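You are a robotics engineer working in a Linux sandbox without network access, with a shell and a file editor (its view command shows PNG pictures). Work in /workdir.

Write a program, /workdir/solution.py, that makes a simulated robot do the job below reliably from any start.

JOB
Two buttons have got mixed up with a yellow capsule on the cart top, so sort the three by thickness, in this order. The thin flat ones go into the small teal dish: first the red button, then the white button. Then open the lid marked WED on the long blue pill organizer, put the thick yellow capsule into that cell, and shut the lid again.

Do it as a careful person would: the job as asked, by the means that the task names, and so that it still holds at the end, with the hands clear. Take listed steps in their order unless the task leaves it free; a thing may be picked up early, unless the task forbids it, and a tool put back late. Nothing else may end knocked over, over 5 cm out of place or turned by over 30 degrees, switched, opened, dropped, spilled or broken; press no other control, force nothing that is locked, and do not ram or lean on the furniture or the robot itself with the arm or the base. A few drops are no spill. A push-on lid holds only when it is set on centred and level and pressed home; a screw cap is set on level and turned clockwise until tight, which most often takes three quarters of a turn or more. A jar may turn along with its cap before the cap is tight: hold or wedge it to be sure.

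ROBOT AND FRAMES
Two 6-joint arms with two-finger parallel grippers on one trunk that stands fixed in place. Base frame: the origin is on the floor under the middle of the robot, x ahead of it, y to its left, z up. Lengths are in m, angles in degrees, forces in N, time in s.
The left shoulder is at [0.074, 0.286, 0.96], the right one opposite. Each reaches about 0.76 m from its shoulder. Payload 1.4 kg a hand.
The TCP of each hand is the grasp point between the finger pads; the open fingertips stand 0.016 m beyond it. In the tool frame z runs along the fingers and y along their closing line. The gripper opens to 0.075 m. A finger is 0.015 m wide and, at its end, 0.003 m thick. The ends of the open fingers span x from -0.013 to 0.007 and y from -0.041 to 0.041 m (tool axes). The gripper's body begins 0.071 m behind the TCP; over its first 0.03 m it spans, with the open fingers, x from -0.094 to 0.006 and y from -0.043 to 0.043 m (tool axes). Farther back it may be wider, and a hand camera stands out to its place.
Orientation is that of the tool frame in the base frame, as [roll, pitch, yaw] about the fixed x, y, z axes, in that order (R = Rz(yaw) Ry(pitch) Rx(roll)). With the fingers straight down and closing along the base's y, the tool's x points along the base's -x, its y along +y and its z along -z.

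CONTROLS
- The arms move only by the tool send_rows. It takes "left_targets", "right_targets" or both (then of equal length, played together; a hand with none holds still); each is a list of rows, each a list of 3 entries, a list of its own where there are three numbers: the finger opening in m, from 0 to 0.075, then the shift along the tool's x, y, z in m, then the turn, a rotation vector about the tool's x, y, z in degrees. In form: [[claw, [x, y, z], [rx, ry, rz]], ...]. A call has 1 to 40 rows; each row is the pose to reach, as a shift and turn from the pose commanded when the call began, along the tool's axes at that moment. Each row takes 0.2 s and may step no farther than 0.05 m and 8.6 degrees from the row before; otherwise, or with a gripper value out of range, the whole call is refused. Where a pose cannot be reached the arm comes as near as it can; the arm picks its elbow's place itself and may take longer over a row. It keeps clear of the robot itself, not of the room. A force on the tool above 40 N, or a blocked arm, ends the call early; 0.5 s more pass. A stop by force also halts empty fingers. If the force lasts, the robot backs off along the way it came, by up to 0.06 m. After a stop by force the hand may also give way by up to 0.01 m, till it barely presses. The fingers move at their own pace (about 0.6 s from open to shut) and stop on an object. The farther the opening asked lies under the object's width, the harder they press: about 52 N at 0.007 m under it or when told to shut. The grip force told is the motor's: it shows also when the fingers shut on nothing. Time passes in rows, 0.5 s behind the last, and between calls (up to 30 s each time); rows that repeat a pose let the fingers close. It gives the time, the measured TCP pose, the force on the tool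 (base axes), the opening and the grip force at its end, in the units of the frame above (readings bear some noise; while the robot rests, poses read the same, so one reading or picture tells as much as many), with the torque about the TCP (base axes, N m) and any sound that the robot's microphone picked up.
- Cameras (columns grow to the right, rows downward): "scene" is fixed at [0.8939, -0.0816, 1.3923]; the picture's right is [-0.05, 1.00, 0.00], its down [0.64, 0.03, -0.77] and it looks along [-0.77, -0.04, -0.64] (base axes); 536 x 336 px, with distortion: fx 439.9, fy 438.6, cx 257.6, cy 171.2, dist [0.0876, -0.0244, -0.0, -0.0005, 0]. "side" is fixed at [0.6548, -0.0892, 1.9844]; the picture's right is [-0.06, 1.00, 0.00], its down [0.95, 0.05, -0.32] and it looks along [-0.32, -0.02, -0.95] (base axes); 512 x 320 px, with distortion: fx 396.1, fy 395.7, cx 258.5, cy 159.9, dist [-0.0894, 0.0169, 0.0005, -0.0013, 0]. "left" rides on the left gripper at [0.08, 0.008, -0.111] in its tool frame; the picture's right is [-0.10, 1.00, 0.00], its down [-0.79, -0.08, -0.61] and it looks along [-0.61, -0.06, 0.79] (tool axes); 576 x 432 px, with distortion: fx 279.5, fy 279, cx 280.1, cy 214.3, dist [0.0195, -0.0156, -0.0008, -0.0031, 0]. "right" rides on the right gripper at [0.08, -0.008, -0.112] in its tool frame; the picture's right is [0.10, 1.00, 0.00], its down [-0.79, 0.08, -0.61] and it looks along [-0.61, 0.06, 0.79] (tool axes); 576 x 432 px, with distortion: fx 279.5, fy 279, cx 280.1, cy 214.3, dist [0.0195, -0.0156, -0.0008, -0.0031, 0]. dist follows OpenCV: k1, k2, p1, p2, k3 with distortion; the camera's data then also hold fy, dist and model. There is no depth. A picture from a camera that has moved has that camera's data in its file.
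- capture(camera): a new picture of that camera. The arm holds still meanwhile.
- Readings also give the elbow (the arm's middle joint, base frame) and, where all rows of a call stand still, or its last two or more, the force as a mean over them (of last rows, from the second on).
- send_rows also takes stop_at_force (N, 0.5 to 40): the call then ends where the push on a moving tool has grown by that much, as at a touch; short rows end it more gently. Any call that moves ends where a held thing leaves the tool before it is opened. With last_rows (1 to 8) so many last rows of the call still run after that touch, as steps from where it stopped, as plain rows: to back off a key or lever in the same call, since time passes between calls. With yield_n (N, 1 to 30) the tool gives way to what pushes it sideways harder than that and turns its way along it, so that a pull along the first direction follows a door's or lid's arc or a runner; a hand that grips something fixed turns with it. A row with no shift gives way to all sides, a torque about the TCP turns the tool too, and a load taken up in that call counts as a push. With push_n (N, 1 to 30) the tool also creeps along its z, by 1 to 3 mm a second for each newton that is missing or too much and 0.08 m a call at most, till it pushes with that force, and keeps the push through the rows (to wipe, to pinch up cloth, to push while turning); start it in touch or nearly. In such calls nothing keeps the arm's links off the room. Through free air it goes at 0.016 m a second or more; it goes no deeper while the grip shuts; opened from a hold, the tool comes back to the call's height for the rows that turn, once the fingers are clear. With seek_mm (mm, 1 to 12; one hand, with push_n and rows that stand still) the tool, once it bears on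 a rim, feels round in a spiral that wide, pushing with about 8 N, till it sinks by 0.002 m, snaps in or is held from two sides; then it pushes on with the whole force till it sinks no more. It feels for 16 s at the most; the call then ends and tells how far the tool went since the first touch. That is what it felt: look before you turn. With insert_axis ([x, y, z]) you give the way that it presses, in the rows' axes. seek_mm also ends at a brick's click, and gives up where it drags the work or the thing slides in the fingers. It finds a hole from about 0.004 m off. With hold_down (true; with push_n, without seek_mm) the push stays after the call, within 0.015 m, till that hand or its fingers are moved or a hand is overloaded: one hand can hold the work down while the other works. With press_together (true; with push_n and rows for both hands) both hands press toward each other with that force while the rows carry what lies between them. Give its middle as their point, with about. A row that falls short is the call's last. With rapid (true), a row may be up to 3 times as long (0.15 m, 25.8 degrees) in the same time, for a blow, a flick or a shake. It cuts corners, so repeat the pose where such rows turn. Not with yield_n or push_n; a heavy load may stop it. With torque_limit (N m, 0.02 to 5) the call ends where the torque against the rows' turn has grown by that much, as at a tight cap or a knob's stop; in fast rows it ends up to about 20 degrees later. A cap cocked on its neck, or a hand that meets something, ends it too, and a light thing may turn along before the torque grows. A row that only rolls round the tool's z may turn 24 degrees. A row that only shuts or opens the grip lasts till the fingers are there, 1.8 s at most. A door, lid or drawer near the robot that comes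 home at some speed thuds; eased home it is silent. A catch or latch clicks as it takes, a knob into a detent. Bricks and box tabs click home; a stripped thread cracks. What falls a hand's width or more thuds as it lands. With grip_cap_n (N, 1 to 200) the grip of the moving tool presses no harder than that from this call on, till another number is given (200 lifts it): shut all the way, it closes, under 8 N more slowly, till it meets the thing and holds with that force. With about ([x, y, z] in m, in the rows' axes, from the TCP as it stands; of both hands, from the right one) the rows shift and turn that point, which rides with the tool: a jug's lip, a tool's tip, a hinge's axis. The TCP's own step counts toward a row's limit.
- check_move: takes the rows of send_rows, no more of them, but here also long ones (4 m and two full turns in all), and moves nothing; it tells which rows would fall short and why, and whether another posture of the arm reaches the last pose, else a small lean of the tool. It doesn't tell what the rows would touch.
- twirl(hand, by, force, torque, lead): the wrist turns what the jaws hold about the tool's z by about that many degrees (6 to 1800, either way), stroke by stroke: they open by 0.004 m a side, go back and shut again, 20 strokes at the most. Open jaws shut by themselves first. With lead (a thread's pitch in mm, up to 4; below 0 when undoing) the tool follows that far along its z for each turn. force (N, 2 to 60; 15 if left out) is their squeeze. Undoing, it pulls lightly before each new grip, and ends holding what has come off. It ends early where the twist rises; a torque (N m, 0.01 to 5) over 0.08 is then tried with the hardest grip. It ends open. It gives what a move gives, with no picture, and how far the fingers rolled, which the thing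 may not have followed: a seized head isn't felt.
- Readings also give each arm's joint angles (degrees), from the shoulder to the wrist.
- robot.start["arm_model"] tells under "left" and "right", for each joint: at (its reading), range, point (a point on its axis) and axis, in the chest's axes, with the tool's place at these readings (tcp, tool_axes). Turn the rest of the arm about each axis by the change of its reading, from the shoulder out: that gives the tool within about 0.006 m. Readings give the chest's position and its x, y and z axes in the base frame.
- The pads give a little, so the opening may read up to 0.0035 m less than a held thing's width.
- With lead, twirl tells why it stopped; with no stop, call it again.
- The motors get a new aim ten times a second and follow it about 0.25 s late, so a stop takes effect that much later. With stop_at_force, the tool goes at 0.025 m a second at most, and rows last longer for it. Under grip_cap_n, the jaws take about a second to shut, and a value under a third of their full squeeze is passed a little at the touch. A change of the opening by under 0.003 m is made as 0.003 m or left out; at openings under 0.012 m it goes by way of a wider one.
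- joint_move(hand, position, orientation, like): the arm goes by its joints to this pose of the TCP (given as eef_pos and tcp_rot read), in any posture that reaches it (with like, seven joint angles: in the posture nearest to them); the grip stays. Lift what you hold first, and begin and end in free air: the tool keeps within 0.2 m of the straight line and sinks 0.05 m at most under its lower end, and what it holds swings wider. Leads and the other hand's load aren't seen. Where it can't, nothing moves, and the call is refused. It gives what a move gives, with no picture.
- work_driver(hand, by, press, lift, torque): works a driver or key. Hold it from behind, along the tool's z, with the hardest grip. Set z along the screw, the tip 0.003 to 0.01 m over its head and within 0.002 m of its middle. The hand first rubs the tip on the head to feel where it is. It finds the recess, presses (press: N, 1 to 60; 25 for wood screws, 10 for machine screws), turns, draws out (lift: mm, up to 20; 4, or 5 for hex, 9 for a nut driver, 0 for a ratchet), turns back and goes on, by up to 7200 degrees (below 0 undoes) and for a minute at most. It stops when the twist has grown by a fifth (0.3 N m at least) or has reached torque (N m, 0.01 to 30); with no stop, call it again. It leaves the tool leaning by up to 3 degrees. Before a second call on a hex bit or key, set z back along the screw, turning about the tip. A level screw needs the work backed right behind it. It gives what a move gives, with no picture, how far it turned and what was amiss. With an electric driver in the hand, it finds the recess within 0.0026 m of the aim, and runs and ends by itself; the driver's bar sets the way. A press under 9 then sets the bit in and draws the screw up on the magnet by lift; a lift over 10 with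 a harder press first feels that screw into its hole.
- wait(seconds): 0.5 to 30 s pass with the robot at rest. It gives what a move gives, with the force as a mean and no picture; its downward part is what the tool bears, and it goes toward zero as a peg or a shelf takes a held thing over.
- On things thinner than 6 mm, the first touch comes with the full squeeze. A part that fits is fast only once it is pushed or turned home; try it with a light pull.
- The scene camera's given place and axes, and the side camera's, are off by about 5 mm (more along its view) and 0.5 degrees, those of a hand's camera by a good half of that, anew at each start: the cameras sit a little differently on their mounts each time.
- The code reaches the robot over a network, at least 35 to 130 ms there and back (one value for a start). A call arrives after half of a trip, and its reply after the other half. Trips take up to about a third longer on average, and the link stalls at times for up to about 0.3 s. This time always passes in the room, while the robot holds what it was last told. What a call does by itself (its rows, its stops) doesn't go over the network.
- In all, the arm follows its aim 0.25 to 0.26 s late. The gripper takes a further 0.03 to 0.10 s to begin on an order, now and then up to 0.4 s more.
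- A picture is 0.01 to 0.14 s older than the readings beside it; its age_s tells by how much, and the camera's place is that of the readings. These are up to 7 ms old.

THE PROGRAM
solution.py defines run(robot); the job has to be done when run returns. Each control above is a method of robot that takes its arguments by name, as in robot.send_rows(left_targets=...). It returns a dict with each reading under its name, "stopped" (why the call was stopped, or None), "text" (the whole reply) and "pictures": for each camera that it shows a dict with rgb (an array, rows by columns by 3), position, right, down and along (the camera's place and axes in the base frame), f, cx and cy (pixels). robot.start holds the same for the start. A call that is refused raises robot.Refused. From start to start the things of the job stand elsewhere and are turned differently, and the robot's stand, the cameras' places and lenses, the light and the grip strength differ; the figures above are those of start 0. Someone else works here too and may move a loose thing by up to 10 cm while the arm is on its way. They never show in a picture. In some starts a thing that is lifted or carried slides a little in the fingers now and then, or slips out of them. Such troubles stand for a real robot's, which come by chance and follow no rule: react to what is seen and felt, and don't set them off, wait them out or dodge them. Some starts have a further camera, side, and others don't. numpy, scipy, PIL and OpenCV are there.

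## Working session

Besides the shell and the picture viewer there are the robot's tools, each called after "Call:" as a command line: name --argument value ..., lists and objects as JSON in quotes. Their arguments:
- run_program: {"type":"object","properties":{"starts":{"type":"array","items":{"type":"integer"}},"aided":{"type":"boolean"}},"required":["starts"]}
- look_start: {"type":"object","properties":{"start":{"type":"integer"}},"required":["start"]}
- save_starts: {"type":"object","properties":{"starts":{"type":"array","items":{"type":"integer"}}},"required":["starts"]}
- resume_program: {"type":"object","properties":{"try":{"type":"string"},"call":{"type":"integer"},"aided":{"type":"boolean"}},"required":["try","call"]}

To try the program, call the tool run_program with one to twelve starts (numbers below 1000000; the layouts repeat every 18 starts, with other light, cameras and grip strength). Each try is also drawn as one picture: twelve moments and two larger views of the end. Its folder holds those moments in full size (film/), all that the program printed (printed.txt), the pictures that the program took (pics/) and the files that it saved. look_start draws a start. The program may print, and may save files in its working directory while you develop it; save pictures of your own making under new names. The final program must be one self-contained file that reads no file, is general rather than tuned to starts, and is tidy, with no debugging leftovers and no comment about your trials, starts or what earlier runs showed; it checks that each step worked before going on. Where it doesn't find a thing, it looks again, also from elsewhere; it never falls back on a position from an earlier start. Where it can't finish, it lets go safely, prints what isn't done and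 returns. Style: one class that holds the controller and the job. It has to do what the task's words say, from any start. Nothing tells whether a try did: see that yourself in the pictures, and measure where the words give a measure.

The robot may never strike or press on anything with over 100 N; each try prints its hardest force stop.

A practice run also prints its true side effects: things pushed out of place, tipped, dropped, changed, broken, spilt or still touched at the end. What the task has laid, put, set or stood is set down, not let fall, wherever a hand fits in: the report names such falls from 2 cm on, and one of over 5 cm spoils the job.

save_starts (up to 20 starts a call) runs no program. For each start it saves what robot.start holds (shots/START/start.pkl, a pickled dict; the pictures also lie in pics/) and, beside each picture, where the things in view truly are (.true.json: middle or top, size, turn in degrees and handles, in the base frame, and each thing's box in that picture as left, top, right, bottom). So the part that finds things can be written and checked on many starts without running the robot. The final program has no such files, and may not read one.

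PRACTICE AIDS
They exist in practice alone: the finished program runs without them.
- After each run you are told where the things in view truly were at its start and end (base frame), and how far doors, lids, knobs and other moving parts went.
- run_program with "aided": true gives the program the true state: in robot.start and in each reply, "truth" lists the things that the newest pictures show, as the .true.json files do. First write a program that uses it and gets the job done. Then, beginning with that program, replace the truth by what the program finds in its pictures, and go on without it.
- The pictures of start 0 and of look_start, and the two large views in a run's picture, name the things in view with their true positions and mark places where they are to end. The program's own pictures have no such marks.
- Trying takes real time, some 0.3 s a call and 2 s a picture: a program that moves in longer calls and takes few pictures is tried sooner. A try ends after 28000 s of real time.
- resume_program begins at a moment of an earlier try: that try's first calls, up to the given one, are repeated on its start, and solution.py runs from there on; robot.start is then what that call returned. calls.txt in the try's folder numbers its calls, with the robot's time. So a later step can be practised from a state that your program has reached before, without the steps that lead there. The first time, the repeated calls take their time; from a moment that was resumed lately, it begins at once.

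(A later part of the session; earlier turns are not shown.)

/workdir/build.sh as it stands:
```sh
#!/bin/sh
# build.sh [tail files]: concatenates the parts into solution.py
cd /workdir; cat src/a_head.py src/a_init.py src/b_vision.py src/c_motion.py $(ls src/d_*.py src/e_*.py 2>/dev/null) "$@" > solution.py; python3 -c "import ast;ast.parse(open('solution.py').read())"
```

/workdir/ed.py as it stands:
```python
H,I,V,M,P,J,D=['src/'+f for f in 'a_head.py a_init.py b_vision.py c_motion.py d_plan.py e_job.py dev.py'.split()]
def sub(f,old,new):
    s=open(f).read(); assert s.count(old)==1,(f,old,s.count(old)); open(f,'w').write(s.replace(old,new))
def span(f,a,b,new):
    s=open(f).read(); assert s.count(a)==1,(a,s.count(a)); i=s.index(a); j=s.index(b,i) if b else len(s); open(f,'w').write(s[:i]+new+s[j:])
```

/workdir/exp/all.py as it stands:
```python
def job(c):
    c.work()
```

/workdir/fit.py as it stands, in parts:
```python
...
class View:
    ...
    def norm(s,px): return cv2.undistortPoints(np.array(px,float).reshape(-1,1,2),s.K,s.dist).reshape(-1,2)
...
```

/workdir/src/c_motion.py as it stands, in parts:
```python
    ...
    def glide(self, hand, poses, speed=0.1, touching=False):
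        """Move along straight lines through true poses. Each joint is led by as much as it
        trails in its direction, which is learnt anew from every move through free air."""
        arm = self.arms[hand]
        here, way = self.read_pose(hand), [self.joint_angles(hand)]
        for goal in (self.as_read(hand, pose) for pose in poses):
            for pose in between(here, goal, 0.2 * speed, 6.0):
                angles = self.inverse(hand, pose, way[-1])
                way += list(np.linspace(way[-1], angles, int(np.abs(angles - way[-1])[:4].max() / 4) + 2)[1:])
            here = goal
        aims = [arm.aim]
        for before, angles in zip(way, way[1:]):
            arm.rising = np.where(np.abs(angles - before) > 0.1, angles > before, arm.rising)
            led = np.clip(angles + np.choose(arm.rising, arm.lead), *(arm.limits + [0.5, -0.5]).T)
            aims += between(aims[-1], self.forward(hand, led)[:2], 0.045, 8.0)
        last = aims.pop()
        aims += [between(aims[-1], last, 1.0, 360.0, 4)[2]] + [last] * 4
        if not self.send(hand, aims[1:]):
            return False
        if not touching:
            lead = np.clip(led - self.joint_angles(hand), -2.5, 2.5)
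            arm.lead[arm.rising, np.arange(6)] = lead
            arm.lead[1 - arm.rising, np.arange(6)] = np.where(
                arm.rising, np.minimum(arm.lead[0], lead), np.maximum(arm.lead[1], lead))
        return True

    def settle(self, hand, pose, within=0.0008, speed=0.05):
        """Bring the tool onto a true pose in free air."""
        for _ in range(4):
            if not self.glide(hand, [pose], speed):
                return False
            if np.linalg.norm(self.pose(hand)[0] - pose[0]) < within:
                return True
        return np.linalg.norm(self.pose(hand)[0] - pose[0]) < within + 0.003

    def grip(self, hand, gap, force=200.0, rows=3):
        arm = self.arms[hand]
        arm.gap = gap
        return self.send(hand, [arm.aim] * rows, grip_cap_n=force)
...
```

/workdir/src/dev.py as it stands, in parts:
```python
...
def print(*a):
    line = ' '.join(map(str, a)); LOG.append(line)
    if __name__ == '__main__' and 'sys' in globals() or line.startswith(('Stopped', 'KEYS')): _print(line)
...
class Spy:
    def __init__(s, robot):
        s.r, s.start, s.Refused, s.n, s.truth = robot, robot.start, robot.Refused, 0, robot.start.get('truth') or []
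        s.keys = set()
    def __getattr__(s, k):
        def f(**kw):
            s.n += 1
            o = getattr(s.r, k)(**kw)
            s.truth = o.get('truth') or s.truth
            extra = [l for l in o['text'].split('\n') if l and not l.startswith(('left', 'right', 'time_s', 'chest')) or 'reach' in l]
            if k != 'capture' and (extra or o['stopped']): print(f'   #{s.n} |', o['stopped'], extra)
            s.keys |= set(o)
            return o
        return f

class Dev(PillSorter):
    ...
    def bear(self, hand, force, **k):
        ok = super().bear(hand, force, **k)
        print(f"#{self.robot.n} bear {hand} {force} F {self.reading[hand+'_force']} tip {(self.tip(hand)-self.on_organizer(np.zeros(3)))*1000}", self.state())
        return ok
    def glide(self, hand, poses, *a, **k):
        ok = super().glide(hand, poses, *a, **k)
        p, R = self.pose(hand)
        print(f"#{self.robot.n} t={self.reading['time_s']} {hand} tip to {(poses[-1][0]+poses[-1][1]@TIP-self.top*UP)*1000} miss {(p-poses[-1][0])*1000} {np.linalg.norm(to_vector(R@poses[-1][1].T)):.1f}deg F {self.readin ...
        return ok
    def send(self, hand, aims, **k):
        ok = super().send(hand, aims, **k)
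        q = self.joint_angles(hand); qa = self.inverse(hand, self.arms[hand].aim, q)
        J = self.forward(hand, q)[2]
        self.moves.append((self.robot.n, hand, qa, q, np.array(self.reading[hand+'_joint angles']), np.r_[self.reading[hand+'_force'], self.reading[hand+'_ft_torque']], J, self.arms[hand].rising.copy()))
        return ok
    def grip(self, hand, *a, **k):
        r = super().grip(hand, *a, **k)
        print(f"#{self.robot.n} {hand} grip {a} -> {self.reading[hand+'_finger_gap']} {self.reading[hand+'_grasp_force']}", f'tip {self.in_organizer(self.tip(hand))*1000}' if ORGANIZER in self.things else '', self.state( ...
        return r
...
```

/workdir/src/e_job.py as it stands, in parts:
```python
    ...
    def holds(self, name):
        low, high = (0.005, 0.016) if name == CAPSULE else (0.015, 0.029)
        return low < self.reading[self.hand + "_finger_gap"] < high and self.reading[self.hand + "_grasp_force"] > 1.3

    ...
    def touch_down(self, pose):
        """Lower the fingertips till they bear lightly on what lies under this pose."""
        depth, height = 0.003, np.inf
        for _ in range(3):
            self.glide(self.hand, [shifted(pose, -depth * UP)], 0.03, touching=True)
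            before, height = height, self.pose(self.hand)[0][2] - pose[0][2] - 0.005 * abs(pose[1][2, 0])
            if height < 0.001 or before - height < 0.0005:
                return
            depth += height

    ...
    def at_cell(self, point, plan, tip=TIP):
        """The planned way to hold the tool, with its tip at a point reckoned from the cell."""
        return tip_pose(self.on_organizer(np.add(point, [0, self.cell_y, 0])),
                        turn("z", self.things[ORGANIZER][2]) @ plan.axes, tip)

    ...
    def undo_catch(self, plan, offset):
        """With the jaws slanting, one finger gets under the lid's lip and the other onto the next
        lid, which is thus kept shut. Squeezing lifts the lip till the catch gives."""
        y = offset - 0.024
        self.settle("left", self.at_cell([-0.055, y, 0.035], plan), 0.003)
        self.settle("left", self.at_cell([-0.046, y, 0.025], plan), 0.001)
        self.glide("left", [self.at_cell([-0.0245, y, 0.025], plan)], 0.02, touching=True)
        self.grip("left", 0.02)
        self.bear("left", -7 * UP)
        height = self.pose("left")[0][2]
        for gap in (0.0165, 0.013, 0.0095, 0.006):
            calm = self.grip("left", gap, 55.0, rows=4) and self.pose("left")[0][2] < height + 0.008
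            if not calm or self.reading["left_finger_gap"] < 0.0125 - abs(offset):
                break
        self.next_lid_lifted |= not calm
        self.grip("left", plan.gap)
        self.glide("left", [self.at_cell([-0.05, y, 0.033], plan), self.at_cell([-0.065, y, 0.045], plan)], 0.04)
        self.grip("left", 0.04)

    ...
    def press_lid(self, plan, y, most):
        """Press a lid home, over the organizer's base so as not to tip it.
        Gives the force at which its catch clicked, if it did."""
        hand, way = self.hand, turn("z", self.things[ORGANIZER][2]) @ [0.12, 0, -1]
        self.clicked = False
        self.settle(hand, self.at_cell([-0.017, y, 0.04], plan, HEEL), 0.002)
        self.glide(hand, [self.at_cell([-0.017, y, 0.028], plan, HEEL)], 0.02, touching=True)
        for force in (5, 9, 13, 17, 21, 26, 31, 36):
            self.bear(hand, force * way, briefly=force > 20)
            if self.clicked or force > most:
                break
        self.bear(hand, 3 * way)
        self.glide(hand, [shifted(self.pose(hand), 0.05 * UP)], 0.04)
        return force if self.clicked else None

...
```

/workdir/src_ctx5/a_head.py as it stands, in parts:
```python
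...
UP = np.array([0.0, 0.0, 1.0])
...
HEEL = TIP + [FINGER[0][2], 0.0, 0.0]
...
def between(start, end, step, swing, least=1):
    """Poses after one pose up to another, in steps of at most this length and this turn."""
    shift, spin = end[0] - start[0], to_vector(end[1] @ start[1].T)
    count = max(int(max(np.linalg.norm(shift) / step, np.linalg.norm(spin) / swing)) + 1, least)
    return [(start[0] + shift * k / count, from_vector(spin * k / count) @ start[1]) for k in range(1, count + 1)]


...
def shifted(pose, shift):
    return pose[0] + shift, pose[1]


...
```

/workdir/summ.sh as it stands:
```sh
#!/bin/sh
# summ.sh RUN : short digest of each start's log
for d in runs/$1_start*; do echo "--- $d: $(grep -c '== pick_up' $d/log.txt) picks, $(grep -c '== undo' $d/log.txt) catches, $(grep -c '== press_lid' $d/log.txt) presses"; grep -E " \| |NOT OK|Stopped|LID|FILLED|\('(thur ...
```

```bash
cd /workdir && python3 - <<'E'
from ed import *
sub(J,'''        y = offset - 0.024
''','''        y = offset - 0.0225
''')
sub(J,'''[self.at_cell([-0.0245, y, 0.025], plan)], 0.02, touching=True)
        self.grip("left", 0.02)
        self.bear("left", -7 * UP)
''','''[self.at_cell([-0.0235, y, 0.025], plan)], 0.02, touching=True)
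        self.grip("left", 0.02)
        for force in (5, 12):
            self.bear("left", -force * UP)
''')
sub(J,"height + 0.008","height + 0.006")
sub(J,"self.at_cell([-0.017, y, 0.04], plan, HEEL), 0.002)","self.at_cell([-0.018, y, 0.048], plan, HEEL), 0.0015)")
sub(J,"self.at_cell([-0.017, y, 0.028], plan, HEEL)","self.at_cell([-0.018, y, 0.028], plan, HEEL)")
sub(M,'''        if not self.send(hand, aims[1:]):
            return False
''','''        for _ in range(4):
            if self.send(hand, aims[1:]):
                break
            if touching or "held thing" not in str(self.reading["stopped"]) or not self.feels_load(hand):
                return False
            nearest = np.argmin([np.linalg.norm(aim[0] - arm.aim[0]) for aim in aims[:-1]])
            aims = [arm.aim] + between(arm.aim, aims[nearest], 0.02, 6.0) + aims[nearest + 1:]
        else:
            return False
''')
sub(M,'''    def glide(self''','''    def feels_load(self, hand):
        return self.reading[hand + "_grasp_force"] > 1.3

    def glide(self''')
sub(M,'''from every move through free air."""''','''from every move through free air.
        A thing that only stirred in the fingers is carried on."""''')
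sub(J,''' and self.reading[self.hand + "_grasp_force"] > 1.3''',''' and self.feels_load(self.hand)''')
sub(J,'''            self.glide(self.hand, [shifted(pose, -depth * UP)], 0.03, touching=True)
''','''            if not self.glide(self.hand, [shifted(pose, -depth * UP)], 0.03, touching=True):
                return
''')
sub(D,'''            s.truth = o.get('truth') or s.truth
''','''            s.truth = o.get('truth') or s.truth
            for t in o.get('truth') or []:
                if 'centre' in t and t['name'].endswith(('button', 'capsule', 'dish', 'organizer')):
                    old = s.known.setdefault(t['name'], [])
                    if not any(np.hypot(*np.subtract(p, t['centre'])[:2]) < 0.006 for p in old):
                        old.append(t['centre']); print(f'   #{s.n} AT', t['name'], t['centre'], t['yaw'])
''')
sub(D,"        s.keys = set()\n","        s.keys = set(); s.known = {}\n")
sub(D,"not l.startswith(('left', 'right', 'time_s', 'chest'))","not l.startswith(('left', 'right', 'time_s', 'chest', 'stops so far'))")
sub(D,"o['stopped'], extra)","'' if o['stopped'] else extra, str(o['stopped'] or '')[:90], o.get('heard') or '')")
E
./build.sh src/dev.py exp/all.py
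```

```text
(no output)
```

Call:
run_program --starts '[7,8,10,11,12,13]' --aided true

```text
start 7: the program ran to its end; ended at 517 s after 202 calls; force stops 1, the hardest at 40 N; side effects: none; picture: runs/029_start7/film.png
truly, at the start (base frame, m): coat button middle [0.376, 0.009, 0.802], turned 1.0 degrees; pill dish middle [0.506, -0.164, 0.81], turned 165.0 degrees; coat button middle [0.393, -0.073, 0.802], turned -55.0 degrees; morning pill organizer wednesday lid middle [0.493, 0.07, 0.826], turned to -0.0 degrees (shut 0.0, open 110.0); fish oil capsule middle [0.386, 0.18, 0.805], turned 166.0 degrees; morning pill organizer wednesday cell top [0.498, 0.07, 0.804], turned -90.0 degrees; microwave power dial middle [0.383, 0.37, 1.04], turned to 180.0 degrees (shut 0.0, open 180.0); microwave timer middle [0.383, 0.37, 0.93], turned to 0.0 degrees (shut 0.0, open 200.0); morning pill organizer monday lid middle [0.493, 0.141, 0.826], turned to -0.0 degrees (shut 0.0, open 110.0); morning pill organizer sunday lid middle [0.493, 0.177, 0.826], turned to -0.0 degrees (shut 0.0, open 110.0); morning pill organizer tuesday lid middle [0.493, 0.106, 0.826], turned to -0.0 degrees (shut 0.0, open 110.0); morning pill organizer thursday lid middle [0.493, 0.034, 0.826], turned to -0.0 degrees (shut 0.0, open 110.0); morning pill organizer middle [0.498, 0.07, 0.812], turned -90.0 degrees; morning pill organizer friday lid middle [0.493, -0.002, 0.826], turned to -0.0 degrees (shut 0.0, open 110.0); morning pill organizer saturday lid middle [0.493, -0.037, 0.826], turned to -0.0 degrees (shut 0.0, open 110.0); cart leaf bracket middle [0.339, 0.384, 0.733], turned to 0.0 degrees (shut 0.0, open 90.0)
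truly, at the end (base frame, m): coat button middle [0.491, -0.165, 0.807], turned 1.0 degrees; pill dish middle [0.506, -0.164, 0.81], turned 165.0 degrees; coat button middle [0.526, -0.161, 0.807], turned -41.0 degrees; morning pill organizer wednesday lid middle [0.511, 0.062, 0.826], turned to -0.0 degrees (shut 0.0, open 110.0); morning pill organizer wednesday cell top [0.516, 0.061, 0.804], turned -107.0 degrees; microwave power dial middle [0.383, 0.37, 1.04], turned to 180.0 degrees (shut 0.0, open 180.0); cart leaf bracket middle [0.339, 0.384, 0.733], turned to 0.0 degrees (shut 0.0, open 90.0); morning pill organizer sunday lid middle [0.542, 0.165, 0.826], turned to -0.0 degrees (shut 0.0, open 110.0); morning pill organizer monday lid middle [0.532, 0.131, 0.826], turned to -0.0 degrees (shut 0.0, open 110.0); morning pill organizer tuesday lid middle [0.522, 0.096, 0.826], turned to -0.0 degrees (shut 0.0, open 110.0); morning pill organizer saturday lid middle [0.481, -0.041, 0.826], turned to -0.0 degrees (shut 0.0, open 110.0); morning pill organizer middle [0.516, 0.061, 0.812], turned -107.0 degrees; morning pill organizer thursday lid middle [0.501, 0.028, 0.826], turned to -0.0 degrees (shut 0.0, open 110.0); microwave door middle [0.403, 0.626, 0.972], turned to 0.0 degrees (shut 0.0, open 100.0); morning pill organizer friday lid middle [0.491, -0.006, 0.826], turned to -0.0 degrees (shut 0.0, open 110.0); microwave middle [0.591, 0.57, 0.967], turned -90.0 degrees
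truly, parts that move: morning pill organizer wednesday lid turns from 0 (shut) to 110 (open) degrees: -0 at the start, -0 to 108.7 on the way, -0 at the end; microwave power dial turns from 0 (shut) to 180 (open) degrees: 180 at the start, 180 to 180 on the way, 180 at the end; microwave timer turns from 0 (shut) to 200 (open) degrees: 0 at the start, 0 to 0 on the way, 0 at the end; morning pill organizer monday lid turns from 0 (shut) to 110 (open) degrees: -0 at the start, -0 to -0 on the way, -0 at the end; morning pill organizer sunday lid turns from 0 (shut) to 110 (open) degrees: -0 at the start, -0 to -0 on the way, -0 at the end; morning pill organizer tuesday lid turns from 0 (shut) to 110 (open) degrees: -0 at the start, -0 to -0 on the way, -0 at the end; morning pill organizer thursday lid turns from 0 (shut) to 110 (open) degrees: -0 at the start, -0 to 0.1 on the way, -0 at the end; morning pill organizer friday lid turns from 0 (shut) to 110 (open) degrees: -0 at the start, -0 to -0 on the way, -0 at the end
KEYS calls 202 cpu 38

start 8: the program ran to its end; ended at 121 s after 43 calls; force stops 0; side effects: none; picture: runs/029_start8/film.png
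truly, at the start (base frame, m): coat button middle [0.393, 0.104, 0.802], turned -163.0 degrees; pill dish middle [0.575, -0.138, 0.81], turned -54.0 degrees; coat button middle [0.385, 0.058, 0.802], turned -109.0 degrees; morning pill organizer wednesday lid middle [0.465, 0.113, 0.826], turned to -0.0 degrees (shut 0.0, open 110.0); fish oil capsule middle [0.389, 0.224, 0.805], turned -31.0 degrees; morning pill organizer wednesday cell top [0.47, 0.113, 0.804], turned -90.0 degrees; microwave power dial middle [0.383, 0.37, 1.04], turned to 180.0 degrees (shut 0.0, open 180.0); microwave timer middle [0.383, 0.37, 0.93], turned to 0.0 degrees (shut 0.0, open 200.0); morning pill organizer monday lid middle [0.465, 0.184, 0.826], turned to -0.0 degrees (shut 0.0, open 110.0); morning pill organizer sunday lid middle [0.465, 0.22, 0.826], turned to -0.0 degrees (shut 0.0, open 110.0); morning pill organizer tuesday lid middle [0.465, 0.149, 0.826], turned to -0.0 degrees (shut 0.0, open 110.0); morning pill organizer saturday lid middle [0.465, 0.006, 0.826], turned to -0.0 degrees (shut 0.0, open 110.0); morning pill organizer friday lid middle [0.465, 0.041, 0.826], turned to -0.0 degrees (shut 0.0, open 110.0); morning pill organizer thursday lid middle [0.465, 0.077, 0.826], turned to -0.0 degrees (shut 0.0, open 110.0); morning pill organizer middle [0.47, 0.113, 0.812], turned -90.0 degrees; cart leaf bracket middle [0.339, 0.384, 0.733], turned to 0.0 degrees (shut 0.0, open 90.0)
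truly, at the end (base frame, m): coat button middle [0.583, -0.14, 0.807], turned -162.0 degrees; pill dish middle [0.575, -0.138, 0.81], turned -54.0 degrees; coat button middle [0.385, 0.058, 0.802], turned -109.0 degrees; morning pill organizer wednesday lid middle [0.465, 0.113, 0.826], turned to -0.0 degrees (shut 0.0, open 110.0); fish oil capsule middle [0.389, 0.224, 0.805], turned -31.0 degrees; morning pill organizer wednesday cell top [0.47, 0.113, 0.804], turned -90.0 degrees; microwave timer middle [0.383, 0.37, 0.93], turned to 0.0 degrees (shut 0.0, open 200.0); microwave power dial middle [0.383, 0.37, 1.04], turned to 180.0 degrees (shut 0.0, open 180.0); morning pill organizer sunday lid middle [0.465, 0.22, 0.826], turned to -0.0 degrees (shut 0.0, open 110.0); cart leaf bracket middle [0.339, 0.384, 0.733], turned to 0.0 degrees (shut 0.0, open 90.0); morning pill organizer monday lid middle [0.465, 0.184, 0.826], turned to -0.0 degrees (shut 0.0, open 110.0); morning pill organizer tuesday lid middle [0.465, 0.149, 0.826], turned to -0.0 degrees (shut 0.0, open 110.0); morning pill organizer middle [0.47, 0.113, 0.812], turned -90.0 degrees; morning pill organizer thursday lid middle [0.465, 0.077, 0.826], turned to -0.0 degrees (shut 0.0, open 110.0); morning pill organizer friday lid middle [0.465, 0.041, 0.826], turned to -0.0 degrees (shut 0.0, open 110.0); morning pill organizer saturday lid middle [0.465, 0.006, 0.826], turned to -0.0 degrees (shut 0.0, open 110.0)
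truly, parts that move: morning pill organizer wednesday lid turns from 0 (shut) to 110 (open) degrees: -0 at the start, -0 to -0 on the way, -0 at the end; microwave power dial turns from 0 (shut) to 180 (open) degrees: 180 at the start, 180 to 180 on the way, 180 at the end; microwave timer turns from 0 (shut) to 200 (open) degrees: 0 at the start, 0 to 0 on the way, 0 at the end; morning pill organizer monday lid turns from 0 (shut) to 110 (open) degrees: -0 at the start, -0 to -0 on the way, -0 at the end; morning pill organizer sunday lid turns from 0 (shut) to 110 (open) degrees: -0 at the start, -0 to -0 on the way, -0 at the end; morning pill organizer tuesday lid turns from 0 (shut) to 110 (open) degrees: -0 at the start, -0 to -0 on the way, -0 at the end; morning pill organizer saturday lid turns from 0 (shut) to 110 (open) degrees: -0 at the start, -0 to -0 on the way, -0 at the end; morning pill organizer friday lid turns from 0 (shut) to 110 (open) degrees: -0 at the start, -0 to -0 on the way, -0 at the end
Stopped, as the white button is nowhere to be seen. Not done: put the white button into the dish, open the WED lid, put the capsule into the WED cell, shut the WED lid.
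KEYS calls 43 cpu 18

start 10: the program ran to its end; ended at 787 s after 297 calls; force stops 0; side effects: none; picture: runs/029_start10/film.png
truly, at the start (base frame, m): coat button middle [0.492, 0.002, 0.802], turned 95.0 degrees; pill dish middle [0.447, -0.148, 0.81], turned 38.0 degrees; coat button middle [0.367, -0.038, 0.802], turned -37.0 degrees; morning pill organizer wednesday lid middle [0.435, 0.07, 0.826], turned to -0.0 degrees (shut 0.0, open 110.0); fish oil capsule middle [0.384, 0.165, 0.805], turned 162.0 degrees; morning pill organizer wednesday cell top [0.44, 0.07, 0.804], turned -90.0 degrees; morning pill organizer monday lid middle [0.435, 0.141, 0.826], turned to -0.0 degrees (shut 0.0, open 110.0); morning pill organizer tuesday lid middle [0.435, 0.106, 0.826], turned to -0.0 degrees (shut 0.0, open 110.0); morning pill organizer sunday lid middle [0.435, 0.177, 0.826], turned to -0.0 degrees (shut 0.0, open 110.0); morning pill organizer thursday lid middle [0.435, 0.034, 0.826], turned to -0.0 degrees (shut 0.0, open 110.0); microwave power dial middle [0.383, 0.37, 1.04], turned to 180.0 degrees (shut 0.0, open 180.0); morning pill organizer middle [0.44, 0.07, 0.812], turned -90.0 degrees; morning pill organizer friday lid middle [0.435, -0.002, 0.826], turned to -0.0 degrees (shut 0.0, open 110.0); microwave timer middle [0.383, 0.37, 0.93], turned to 0.0 degrees (shut 0.0, open 200.0); morning pill organizer saturday lid middle [0.435, -0.037, 0.826], turned to -0.0 degrees (shut 0.0, open 110.0); cart leaf bracket middle [0.339, 0.384, 0.733], turned to 0.0 degrees (shut 0.0, open 90.0)
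truly, at the end (base frame, m): coat button middle [0.467, -0.146, 0.807], turned 95.0 degrees; pill dish middle [0.447, -0.148, 0.81], turned 37.0 degrees; coat button middle [0.431, -0.148, 0.807], turned -39.0 degrees; morning pill organizer wednesday lid middle [0.451, 0.083, 0.826], turned to -0.0 degrees (shut 0.0, open 110.0); morning pill organizer wednesday cell top [0.456, 0.083, 0.804], turned -90.0 degrees; microwave timer middle [0.383, 0.37, 0.93], turned to 0.0 degrees (shut 0.0, open 200.0); microwave power dial middle [0.383, 0.37, 1.04], turned to 180.0 degrees (shut 0.0, open 180.0); morning pill organizer sunday lid middle [0.451, 0.19, 0.826], turned to -0.0 degrees (shut 0.0, open 110.0); cart leaf bracket middle [0.339, 0.384, 0.733], turned to 0.0 degrees (shut 0.0, open 90.0); morning pill organizer monday lid middle [0.451, 0.155, 0.826], turned to -0.0 degrees (shut 0.0, open 110.0); morning pill organizer tuesday lid middle [0.451, 0.119, 0.826], turned to -0.0 degrees (shut 0.0, open 110.0); morning pill organizer middle [0.456, 0.083, 0.812], turned -90.0 degrees; morning pill organizer thursday lid middle [0.45, 0.047, 0.826], turned to -0.0 degrees (shut 0.0, open 110.0); morning pill organizer saturday lid middle [0.45, -0.024, 0.826], turned to -0.0 degrees (shut 0.0, open 110.0); morning pill organizer friday lid middle [0.45, 0.012, 0.826], turned to -0.0 degrees (shut 0.0, open 110.0); microwave door middle [0.403, 0.626, 0.972], turned to 0.0 degrees (shut 0.0, open 100.0)
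truly, parts that move: morning pill organizer wednesday lid turns from 0 (shut) to 110 (open) degrees: -0 at the start, -0 to 100.4 on the way, -0 at the end; morning pill organizer monday lid turns from 0 (shut) to 110 (open) degrees: -0 at the start, -0 to -0 on the way, -0 at the end; morning pill organizer tuesday lid turns from 0 (shut) to 110 (open) degrees: -0 at the start, -0 to -0 on the way, -0 at the end; morning pill organizer sunday lid turns from 0 (shut) to 110 (open) degrees: -0 at the start, -0 to -0 on the way, -0 at the end; morning pill organizer thursday lid turns from 0 (shut) to 110 (open) degrees: -0 at the start, -0 to -0 on the way, -0 at the end; microwave power dial turns from 0 (shut) to 180 (open) degrees: 180 at the start, 180 to 180 on the way, 180 at the end; morning pill organizer friday lid turns from 0 (shut) to 110 (open) degrees: -0 at the start, -0 to -0 on the way, -0 at the end; microwave timer turns from 0 (shut) to 200 (open) degrees: 0 at the start, 0 to 0 on the way, 0 at the end
KEYS calls 297 cpu 50

start 11: the program ran to its end; ended at 420 s after 172 calls; force stops 0; side effects: none; picture: runs/029_start11/film.png
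truly, at the start (base frame, m): coat button middle [0.39, 0.104, 0.802], turned 83.0 degrees; pill dish middle [0.405, -0.16, 0.81], turned -120.0 degrees; coat button middle [0.387, -0.053, 0.802], turned -30.0 degrees; morning pill organizer wednesday lid middle [0.442, 0.07, 0.826], turned to -0.0 degrees (shut 0.0, open 110.0); fish oil capsule middle [0.354, 0.134, 0.805], turned 91.0 degrees; morning pill organizer wednesday cell top [0.447, 0.07, 0.804], turned -90.0 degrees; morning pill organizer monday lid middle [0.442, 0.141, 0.826], turned to -0.0 degrees (shut 0.0, open 110.0); morning pill organizer sunday lid middle [0.442, 0.177, 0.826], turned to -0.0 degrees (shut 0.0, open 110.0); morning pill organizer tuesday lid middle [0.442, 0.106, 0.826], turned to -0.0 degrees (shut 0.0, open 110.0); microwave timer middle [0.383, 0.37, 0.93], turned to 0.0 degrees (shut 0.0, open 200.0); morning pill organizer thursday lid middle [0.442, 0.034, 0.826], turned to -0.0 degrees (shut 0.0, open 110.0); morning pill organizer middle [0.447, 0.07, 0.812], turned -90.0 degrees; morning pill organizer saturday lid middle [0.442, -0.037, 0.826], turned to -0.0 degrees (shut 0.0, open 110.0); morning pill organizer friday lid middle [0.442, -0.002, 0.826], turned to -0.0 degrees (shut 0.0, open 110.0); cart leaf bracket middle [0.339, 0.384, 0.733], turned to 0.0 degrees (shut 0.0, open 90.0); utensil carousel turntable middle [0.5, 0.518, 1.148], turned to 0.0 degrees (shut 0.0, open 360.0)
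truly, at the end (base frame, m): coat button middle [0.427, -0.159, 0.807], turned 82.0 degrees; pill dish middle [0.406, -0.16, 0.81], turned -120.0 degrees; coat button middle [0.389, -0.166, 0.807], turned -30.0 degrees; morning pill organizer wednesday lid middle [0.445, 0.071, 0.826], turned to -0.0 degrees (shut 0.0, open 110.0); morning pill organizer wednesday cell top [0.45, 0.071, 0.804], turned -93.0 degrees; morning pill organizer sunday lid middle [0.45, 0.178, 0.826], turned to -0.0 degrees (shut 0.0, open 110.0); cart leaf bracket middle [0.339, 0.384, 0.733], turned to 0.0 degrees (shut 0.0, open 90.0); morning pill organizer monday lid middle [0.449, 0.143, 0.826], turned to -0.0 degrees (shut 0.0, open 110.0); morning pill organizer tuesday lid middle [0.447, 0.107, 0.826], turned to -0.0 degrees (shut 0.0, open 110.0); morning pill organizer middle [0.45, 0.071, 0.812], turned -93.0 degrees; morning pill organizer thursday lid middle [0.444, 0.036, 0.826], turned to -0.0 degrees (shut 0.0, open 110.0); morning pill organizer saturday lid middle [0.44, -0.036, 0.826], turned to -0.0 degrees (shut 0.0, open 110.0); morning pill organizer friday lid middle [0.442, 0.0, 0.826], turned to -0.0 degrees (shut 0.0, open 110.0); microwave door middle [0.403, 0.626, 0.972], turned to 0.0 degrees (shut 0.0, open 100.0); utensil carousel turntable middle [0.5, 0.518, 1.148], turned to 0.0 degrees (shut 0.0, open 360.0); microwave middle [0.591, 0.57, 0.967], turned -90.0 degrees
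truly, parts that move: morning pill organizer wednesday lid turns from 0 (shut) to 110 (open) degrees: -0 at the start, -0 to 110 on the way, -0 at the end; morning pill organizer monday lid turns from 0 (shut) to 110 (open) degrees: -0 at the start, -0 to -0 on the way, -0 at the end; morning pill organizer sunday lid turns from 0 (shut) to 110 (open) degrees: -0 at the start, -0 to -0 on the way, -0 at the end; morning pill organizer tuesday lid turns from 0 (shut) to 110 (open) degrees: -0 at the start, -0 to -0 on the way, -0 at the end; microwave timer turns from 0 (shut) to 200 (open) degrees: 0 at the start, 0 to 0 on the way, 0 at the end; morning pill organizer thursday lid turns from 0 (shut) to 110 (open) degrees: -0 at the start, -0 to -0 on the way, -0 at the end; morning pill organizer saturday lid turns from 0 (shut) to 110 (open) degrees: -0 at the start, -0 to -0 on the way, -0 at the end; morning pill organizer friday lid turns from 0 (shut) to 110 (open) degrees: -0 at the start, -0 to -0 on the way, -0 at the end
KEYS calls 172 cpu 33

start 12: the program ran to its end; ended at 574 s after 223 calls; force stops 0; side effects: none; picture: runs/029_start12/film.png
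truly, at the start (base frame, m): coat button middle [0.422, 0.063, 0.802], turned 50.0 degrees; pill dish middle [0.53, -0.143, 0.81], turned -47.0 degrees; coat button middle [0.406, -0.043, 0.802], turned 170.0 degrees; morning pill organizer wednesday lid middle [0.473, 0.07, 0.826], turned to -0.0 degrees (shut 0.0, open 110.0); fish oil capsule middle [0.409, 0.145, 0.805], turned -62.0 degrees; morning pill organizer wednesday cell top [0.478, 0.07, 0.804], turned -90.0 degrees; microwave power dial middle [0.433, 0.37, 1.04], turned to 180.0 degrees (shut 0.0, open 180.0); microwave timer middle [0.433, 0.37, 0.93], turned to 0.0 degrees (shut 0.0, open 200.0); morning pill organizer sunday lid middle [0.473, 0.177, 0.826], turned to -0.0 degrees (shut 0.0, open 110.0); morning pill organizer monday lid middle [0.473, 0.141, 0.826], turned to -0.0 degrees (shut 0.0, open 110.0); morning pill organizer tuesday lid middle [0.473, 0.106, 0.826], turned to -0.0 degrees (shut 0.0, open 110.0); morning pill organizer saturday lid middle [0.473, -0.037, 0.826], turned to -0.0 degrees (shut 0.0, open 110.0); morning pill organizer middle [0.478, 0.07, 0.812], turned -90.0 degrees; morning pill organizer thursday lid middle [0.473, 0.034, 0.826], turned to -0.0 degrees (shut 0.0, open 110.0); morning pill organizer friday lid middle [0.473, -0.002, 0.826], turned to -0.0 degrees (shut 0.0, open 110.0); cart leaf bracket middle [0.389, 0.384, 0.733], turned to 0.0 degrees (shut 0.0, open 90.0)
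truly, at the end (base frame, m): coat button middle [0.552, -0.139, 0.807], turned 45.0 degrees; pill dish middle [0.531, -0.139, 0.81], turned -49.0 degrees; coat button middle [0.516, -0.142, 0.807], turned 169.0 degrees; morning pill organizer wednesday lid middle [0.489, 0.072, 0.826], turned to -0.0 degrees (shut 0.0, open 110.0); fish oil capsule middle [0.498, 0.074, 0.809], turned -5.0 degrees; morning pill organizer wednesday cell top [0.494, 0.071, 0.804], turned -92.0 degrees; cart leaf bracket middle [0.389, 0.384, 0.733], turned to 0.0 degrees (shut 0.0, open 90.0); morning pill organizer sunday lid middle [0.494, 0.179, 0.826], turned to -0.0 degrees (shut 0.0, open 110.0); morning pill organizer monday lid middle [0.492, 0.143, 0.826], turned to -0.0 degrees (shut 0.0, open 110.0); morning pill organizer tuesday lid middle [0.491, 0.107, 0.826], turned to -0.0 degrees (shut 0.0, open 110.0); morning pill organizer middle [0.494, 0.072, 0.812], turned -92.0 degrees; morning pill organizer thursday lid middle [0.488, 0.036, 0.826], turned to -0.0 degrees (shut 0.0, open 110.0); morning pill organizer saturday lid middle [0.485, -0.035, 0.826], turned to -0.0 degrees (shut 0.0, open 110.0); morning pill organizer friday lid middle [0.487, 0.0, 0.826], turned to -0.0 degrees (shut 0.0, open 110.0); microwave door middle [0.453, 0.626, 0.972], turned to 0.0 degrees (shut 0.0, open 100.0); utensil carousel turntable middle [0.55, 0.518, 1.148], turned to 0.0 degrees (shut 0.0, open 360.0)
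truly, parts that move: morning pill organizer wednesday lid turns from 0 (shut) to 110 (open) degrees: -0 at the start, -0 to 110 on the way, -0 at the end; microwave power dial turns from 0 (shut) to 180 (open) degrees: 180 at the start, 180 to 180 on the way, 180 at the end; microwave timer turns from 0 (shut) to 200 (open) degrees: 0 at the start, 0 to 0 on the way, 0 at the end; morning pill organizer sunday lid turns from 0 (shut) to 110 (open) degrees: -0 at the start, -0 to -0 on the way, -0 at the end; morning pill organizer monday lid turns from 0 (shut) to 110 (open) degrees: -0 at the start, -0 to -0 on the way, -0 at the end; morning pill organizer tuesday lid turns from 0 (shut) to 110 (open) degrees: -0 at the start, -0 to -0 on the way, -0 at the end; morning pill organizer saturday lid turns from 0 (shut) to 110 (open) degrees: -0 at the start, -0 to -0 on the way, -0 at the end; morning pill organizer thursday lid turns from 0 (shut) to 110 (open) degrees: -0 at the start, -0 to -0 on the way, -0 at the end
KEYS calls 223 cpu 50

start 13: the program ran to its end; ended at 420 s after 162 calls; force stops 0; side effects: none; picture: runs/029_start13/film.png
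truly, at the start (base frame, m): coat button middle [0.425, 0.043, 0.802], turned -52.0 degrees; pill dish middle [0.495, -0.109, 0.81], turned 78.0 degrees; coat button middle [0.367, -0.085, 0.802], turned -178.0 degrees; morning pill organizer wednesday lid middle [0.497, 0.12, 0.826], turned to -0.0 degrees (shut 0.0, open 110.0); fish oil capsule middle [0.397, 0.105, 0.805], turned 53.0 degrees; morning pill organizer wednesday cell top [0.502, 0.12, 0.804], turned -90.0 degrees; morning pill organizer tuesday lid middle [0.497, 0.156, 0.826], turned to -0.0 degrees (shut 0.0, open 110.0); morning pill organizer monday lid middle [0.497, 0.191, 0.826], turned to -0.0 degrees (shut 0.0, open 110.0); morning pill organizer thursday lid middle [0.497, 0.084, 0.826], turned to -0.0 degrees (shut 0.0, open 110.0); morning pill organizer sunday lid middle [0.497, 0.227, 0.826], turned to -0.0 degrees (shut 0.0, open 110.0); morning pill organizer friday lid middle [0.497, 0.048, 0.826], turned to -0.0 degrees (shut 0.0, open 110.0); morning pill organizer middle [0.502, 0.12, 0.812], turned -90.0 degrees; microwave power dial middle [0.383, 0.42, 1.04], turned to 180.0 degrees (shut 0.0, open 180.0); morning pill organizer saturday lid middle [0.497, 0.013, 0.826], turned to -0.0 degrees (shut 0.0, open 110.0); microwave timer middle [0.383, 0.42, 0.93], turned to 0.0 degrees (shut 0.0, open 200.0); cart leaf bracket middle [0.339, 0.434, 0.733], turned to 0.0 degrees (shut 0.0, open 90.0)
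truly, at the end (base frame, m): coat button middle [0.481, -0.11, 0.807], turned -51.0 degrees; pill dish middle [0.495, -0.109, 0.81], turned 78.0 degrees; coat button middle [0.511, -0.11, 0.807], turned -178.0 degrees; morning pill organizer wednesday lid middle [0.501, 0.123, 0.826], turned to -0.0 degrees (shut 0.0, open 110.0); morning pill organizer wednesday cell top [0.506, 0.123, 0.804], turned -89.0 degrees; microwave timer middle [0.383, 0.42, 0.93], turned to 0.0 degrees (shut 0.0, open 200.0); microwave power dial middle [0.383, 0.42, 1.04], turned to 180.0 degrees (shut 0.0, open 180.0); morning pill organizer sunday lid middle [0.5, 0.23, 0.826], turned to -0.0 degrees (shut 0.0, open 110.0); cart leaf bracket middle [0.339, 0.434, 0.733], turned to 0.0 degrees (shut 0.0, open 90.0); morning pill organizer monday lid middle [0.501, 0.194, 0.826], turned to -0.0 degrees (shut 0.0, open 110.0); morning pill organizer tuesday lid middle [0.501, 0.159, 0.826], turned to -0.0 degrees (shut 0.0, open 110.0); morning pill organizer middle [0.506, 0.123, 0.812], turned -89.0 degrees; morning pill organizer thursday lid middle [0.502, 0.087, 0.826], turned to -0.0 degrees (shut 0.0, open 110.0); morning pill organizer friday lid middle [0.502, 0.052, 0.826], turned to -0.0 degrees (shut 0.0, open 110.0); morning pill organizer saturday lid middle [0.502, 0.016, 0.826], turned to -0.0 degrees (shut 0.0, open 110.0); microwave door middle [0.403, 0.676, 0.972], turned to 0.0 degrees (shut 0.0, open 100.0)
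truly, parts that move: morning pill organizer wednesday lid turns from 0 (shut) to 110 (open) degrees: -0 at the start, -0 to 107.1 on the way, -0 at the end; morning pill organizer tuesday lid turns from 0 (shut) to 110 (open) degrees: -0 at the start, -0 to -0 on the way, -0 at the end; morning pill organizer monday lid turns from 0 (shut) to 110 (open) degrees: -0 at the start, -0 to -0 on the way, -0 at the end; morning pill organizer thursday lid turns from 0 (shut) to 110 (open) degrees: -0 at the start, -0 to -0 on the way, -0 at the end; morning pill organizer sunday lid turns from 0 (shut) to 110 (open) degrees: -0 at the start, -0 to -0 on the way, -0 at the end; morning pill organizer friday lid turns from 0 (shut) to 110 (open) degrees: -0 at the start, -0 to -0 on the way, -0 at the end; microwave power dial turns from 0 (shut) to 180 (open) degrees: 180 at the start, 180 to 180 on the way, 180 at the end; morning pill organizer saturday lid turns from 0 (shut) to 110 (open) degrees: -0 at the start, -0 to -0 on the way, -0 at the end
KEYS calls 162 cpu 39
```

```bash
cd /workdir; ./summ.sh 029 8
```

```text
--- runs/029_start10: 3 picks, 5 catches, 1 presses
   LID 0 org [([0.44, 0.07, 0.812], -90.0, 0)] lid [-0.0] 
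   LID 0 org [([0.444, 0.072, 0.812], -91.0, 0)] lid [-0.0] 
   LID 0 org [([0.447, 0.075, 0.812], -91.0, 0)] lid [-0.0] 
   LID 0 org [([0.45, 0.078, 0.812], -90.0, 0)] lid [-0.0] 
   LID 0 org [([0.453, 0.08, 0.812], -90.0, 0)] lid [-0.0] 
   LID 100 org [([0.456, 0.083, 0.812], -90.0, 0)] lid [100.0] 
   FILLED True 173 [([0.457, 0.076, 0.809], 174.0)]
   LID 100 org [([0.456, 0.083, 0.812], -90.0, 0)] lid [100.4] 
--- runs/029_start11: 3 picks, 1 catches, 2 presses
   LID 0 org [([0.447, 0.07, 0.812], -90.0, 0)] lid [-0.0] 
   #87 |  stopped in row 3 (left hand): the held thing left the tool; 
   LID 112 org [([0.451, 0.07, 0.812], -93.0, 0)] lid [110.0] 
   FILLED True 171 [([0.455, 0.076, 0.809], -174.0)]
   #142 | ['left hand out of reach, approached as far as the arm can: row 1 (row 1: joint 4 at its end (1 is at the shoulder); short by 0.005 m and 1.0 degrees)']  
#142 t=351.6 left tip to [430.   79.6 120. ] miss [ 39.8  -7.7 -19.3] 1.2deg F [8.3, -4.8, 0.0] NOT OK
   LID 112 org [([0.45, 0.071, 0.812], -93.0, 0)] lid [110.0] 
   #157 | ['heard: click']  click
--- runs/029_start12: 5 picks, 2 catches, 2 presses
   LID 0 org [([0.478, 0.07, 0.812], -90.0, 0)] lid [-0.0] 
   LID 0 org [([0.484, 0.072, 0.812], -91.0, 0)] lid [-0.0] 
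   #126 |  stopped in row 2 (left hand): the held thing left the tool; 
   LID 112 org [([0.49, 0.074, 0.812], -92.0, 0)] lid [110.0] 
   FILLED True 160 [([0.494, 0.076, 0.809], -6.0)]
   LID 112 org [([0.49, 0.074, 0.812], -92.0, 0)] lid [110.0] 
   #209 | ['heard: click']  click
--- runs/029_start13: 3 picks, 1 catches, 2 presses
   LID 0 org [([0.502, 0.12, 0.812], -90.0, 0)] lid [-0.0] 
   #87 |  stopped in row 2 (left hand): the held thing left the tool; 
   LID 108 org [([0.506, 0.123, 0.812], -89.0, 0)] lid [107.1] 
   FILLED True 174 [([0.508, 0.118, 0.809], -3.0)]
   LID 108 org [([0.506, 0.123, 0.812], -89.0, 0)] lid [107.1] 
   #150 | ['heard: click']  click
--- runs/029_start7: 3 picks, 2 catches, 2 presses
   LID 0 org [([0.498, 0.07, 0.812], -90.0, 0)] lid [-0.0] 
   #85 |  stopped in row 4 (left hand): the held thing left the tool; 
   LID 0 org [([0.486, 0.067, 0.812], -102.0, 0)] lid [11.5] 
   #129 |  stopped in row 14 (left hand): the arm was blocked (hand on something outside); the comman 
   #138 |  stopped in row 3 (left hand): the force on the tool passed its limit at 40 N (the readings 
#138 t=350.8 left tip to [462.   72.9  32.9] miss [-35.9   1.   -9.2] 5.0deg F [-0.7, 0.4, 0.1] NOT OK
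   LID 112 org [([0.515, 0.061, 0.812], -107.0, 0)] lid [108.7] 
   #160 |  stopped in row 3 (left hand): the held thing left the tool; 
--- runs/029_start8: 2 picks, 0 catches, 0 presses
Stopped, as the white button is nowhere to be seen. Not done: put the white button into the dish, open the WED lid, put the capsule into the WED cell, shut the WED lid.
```

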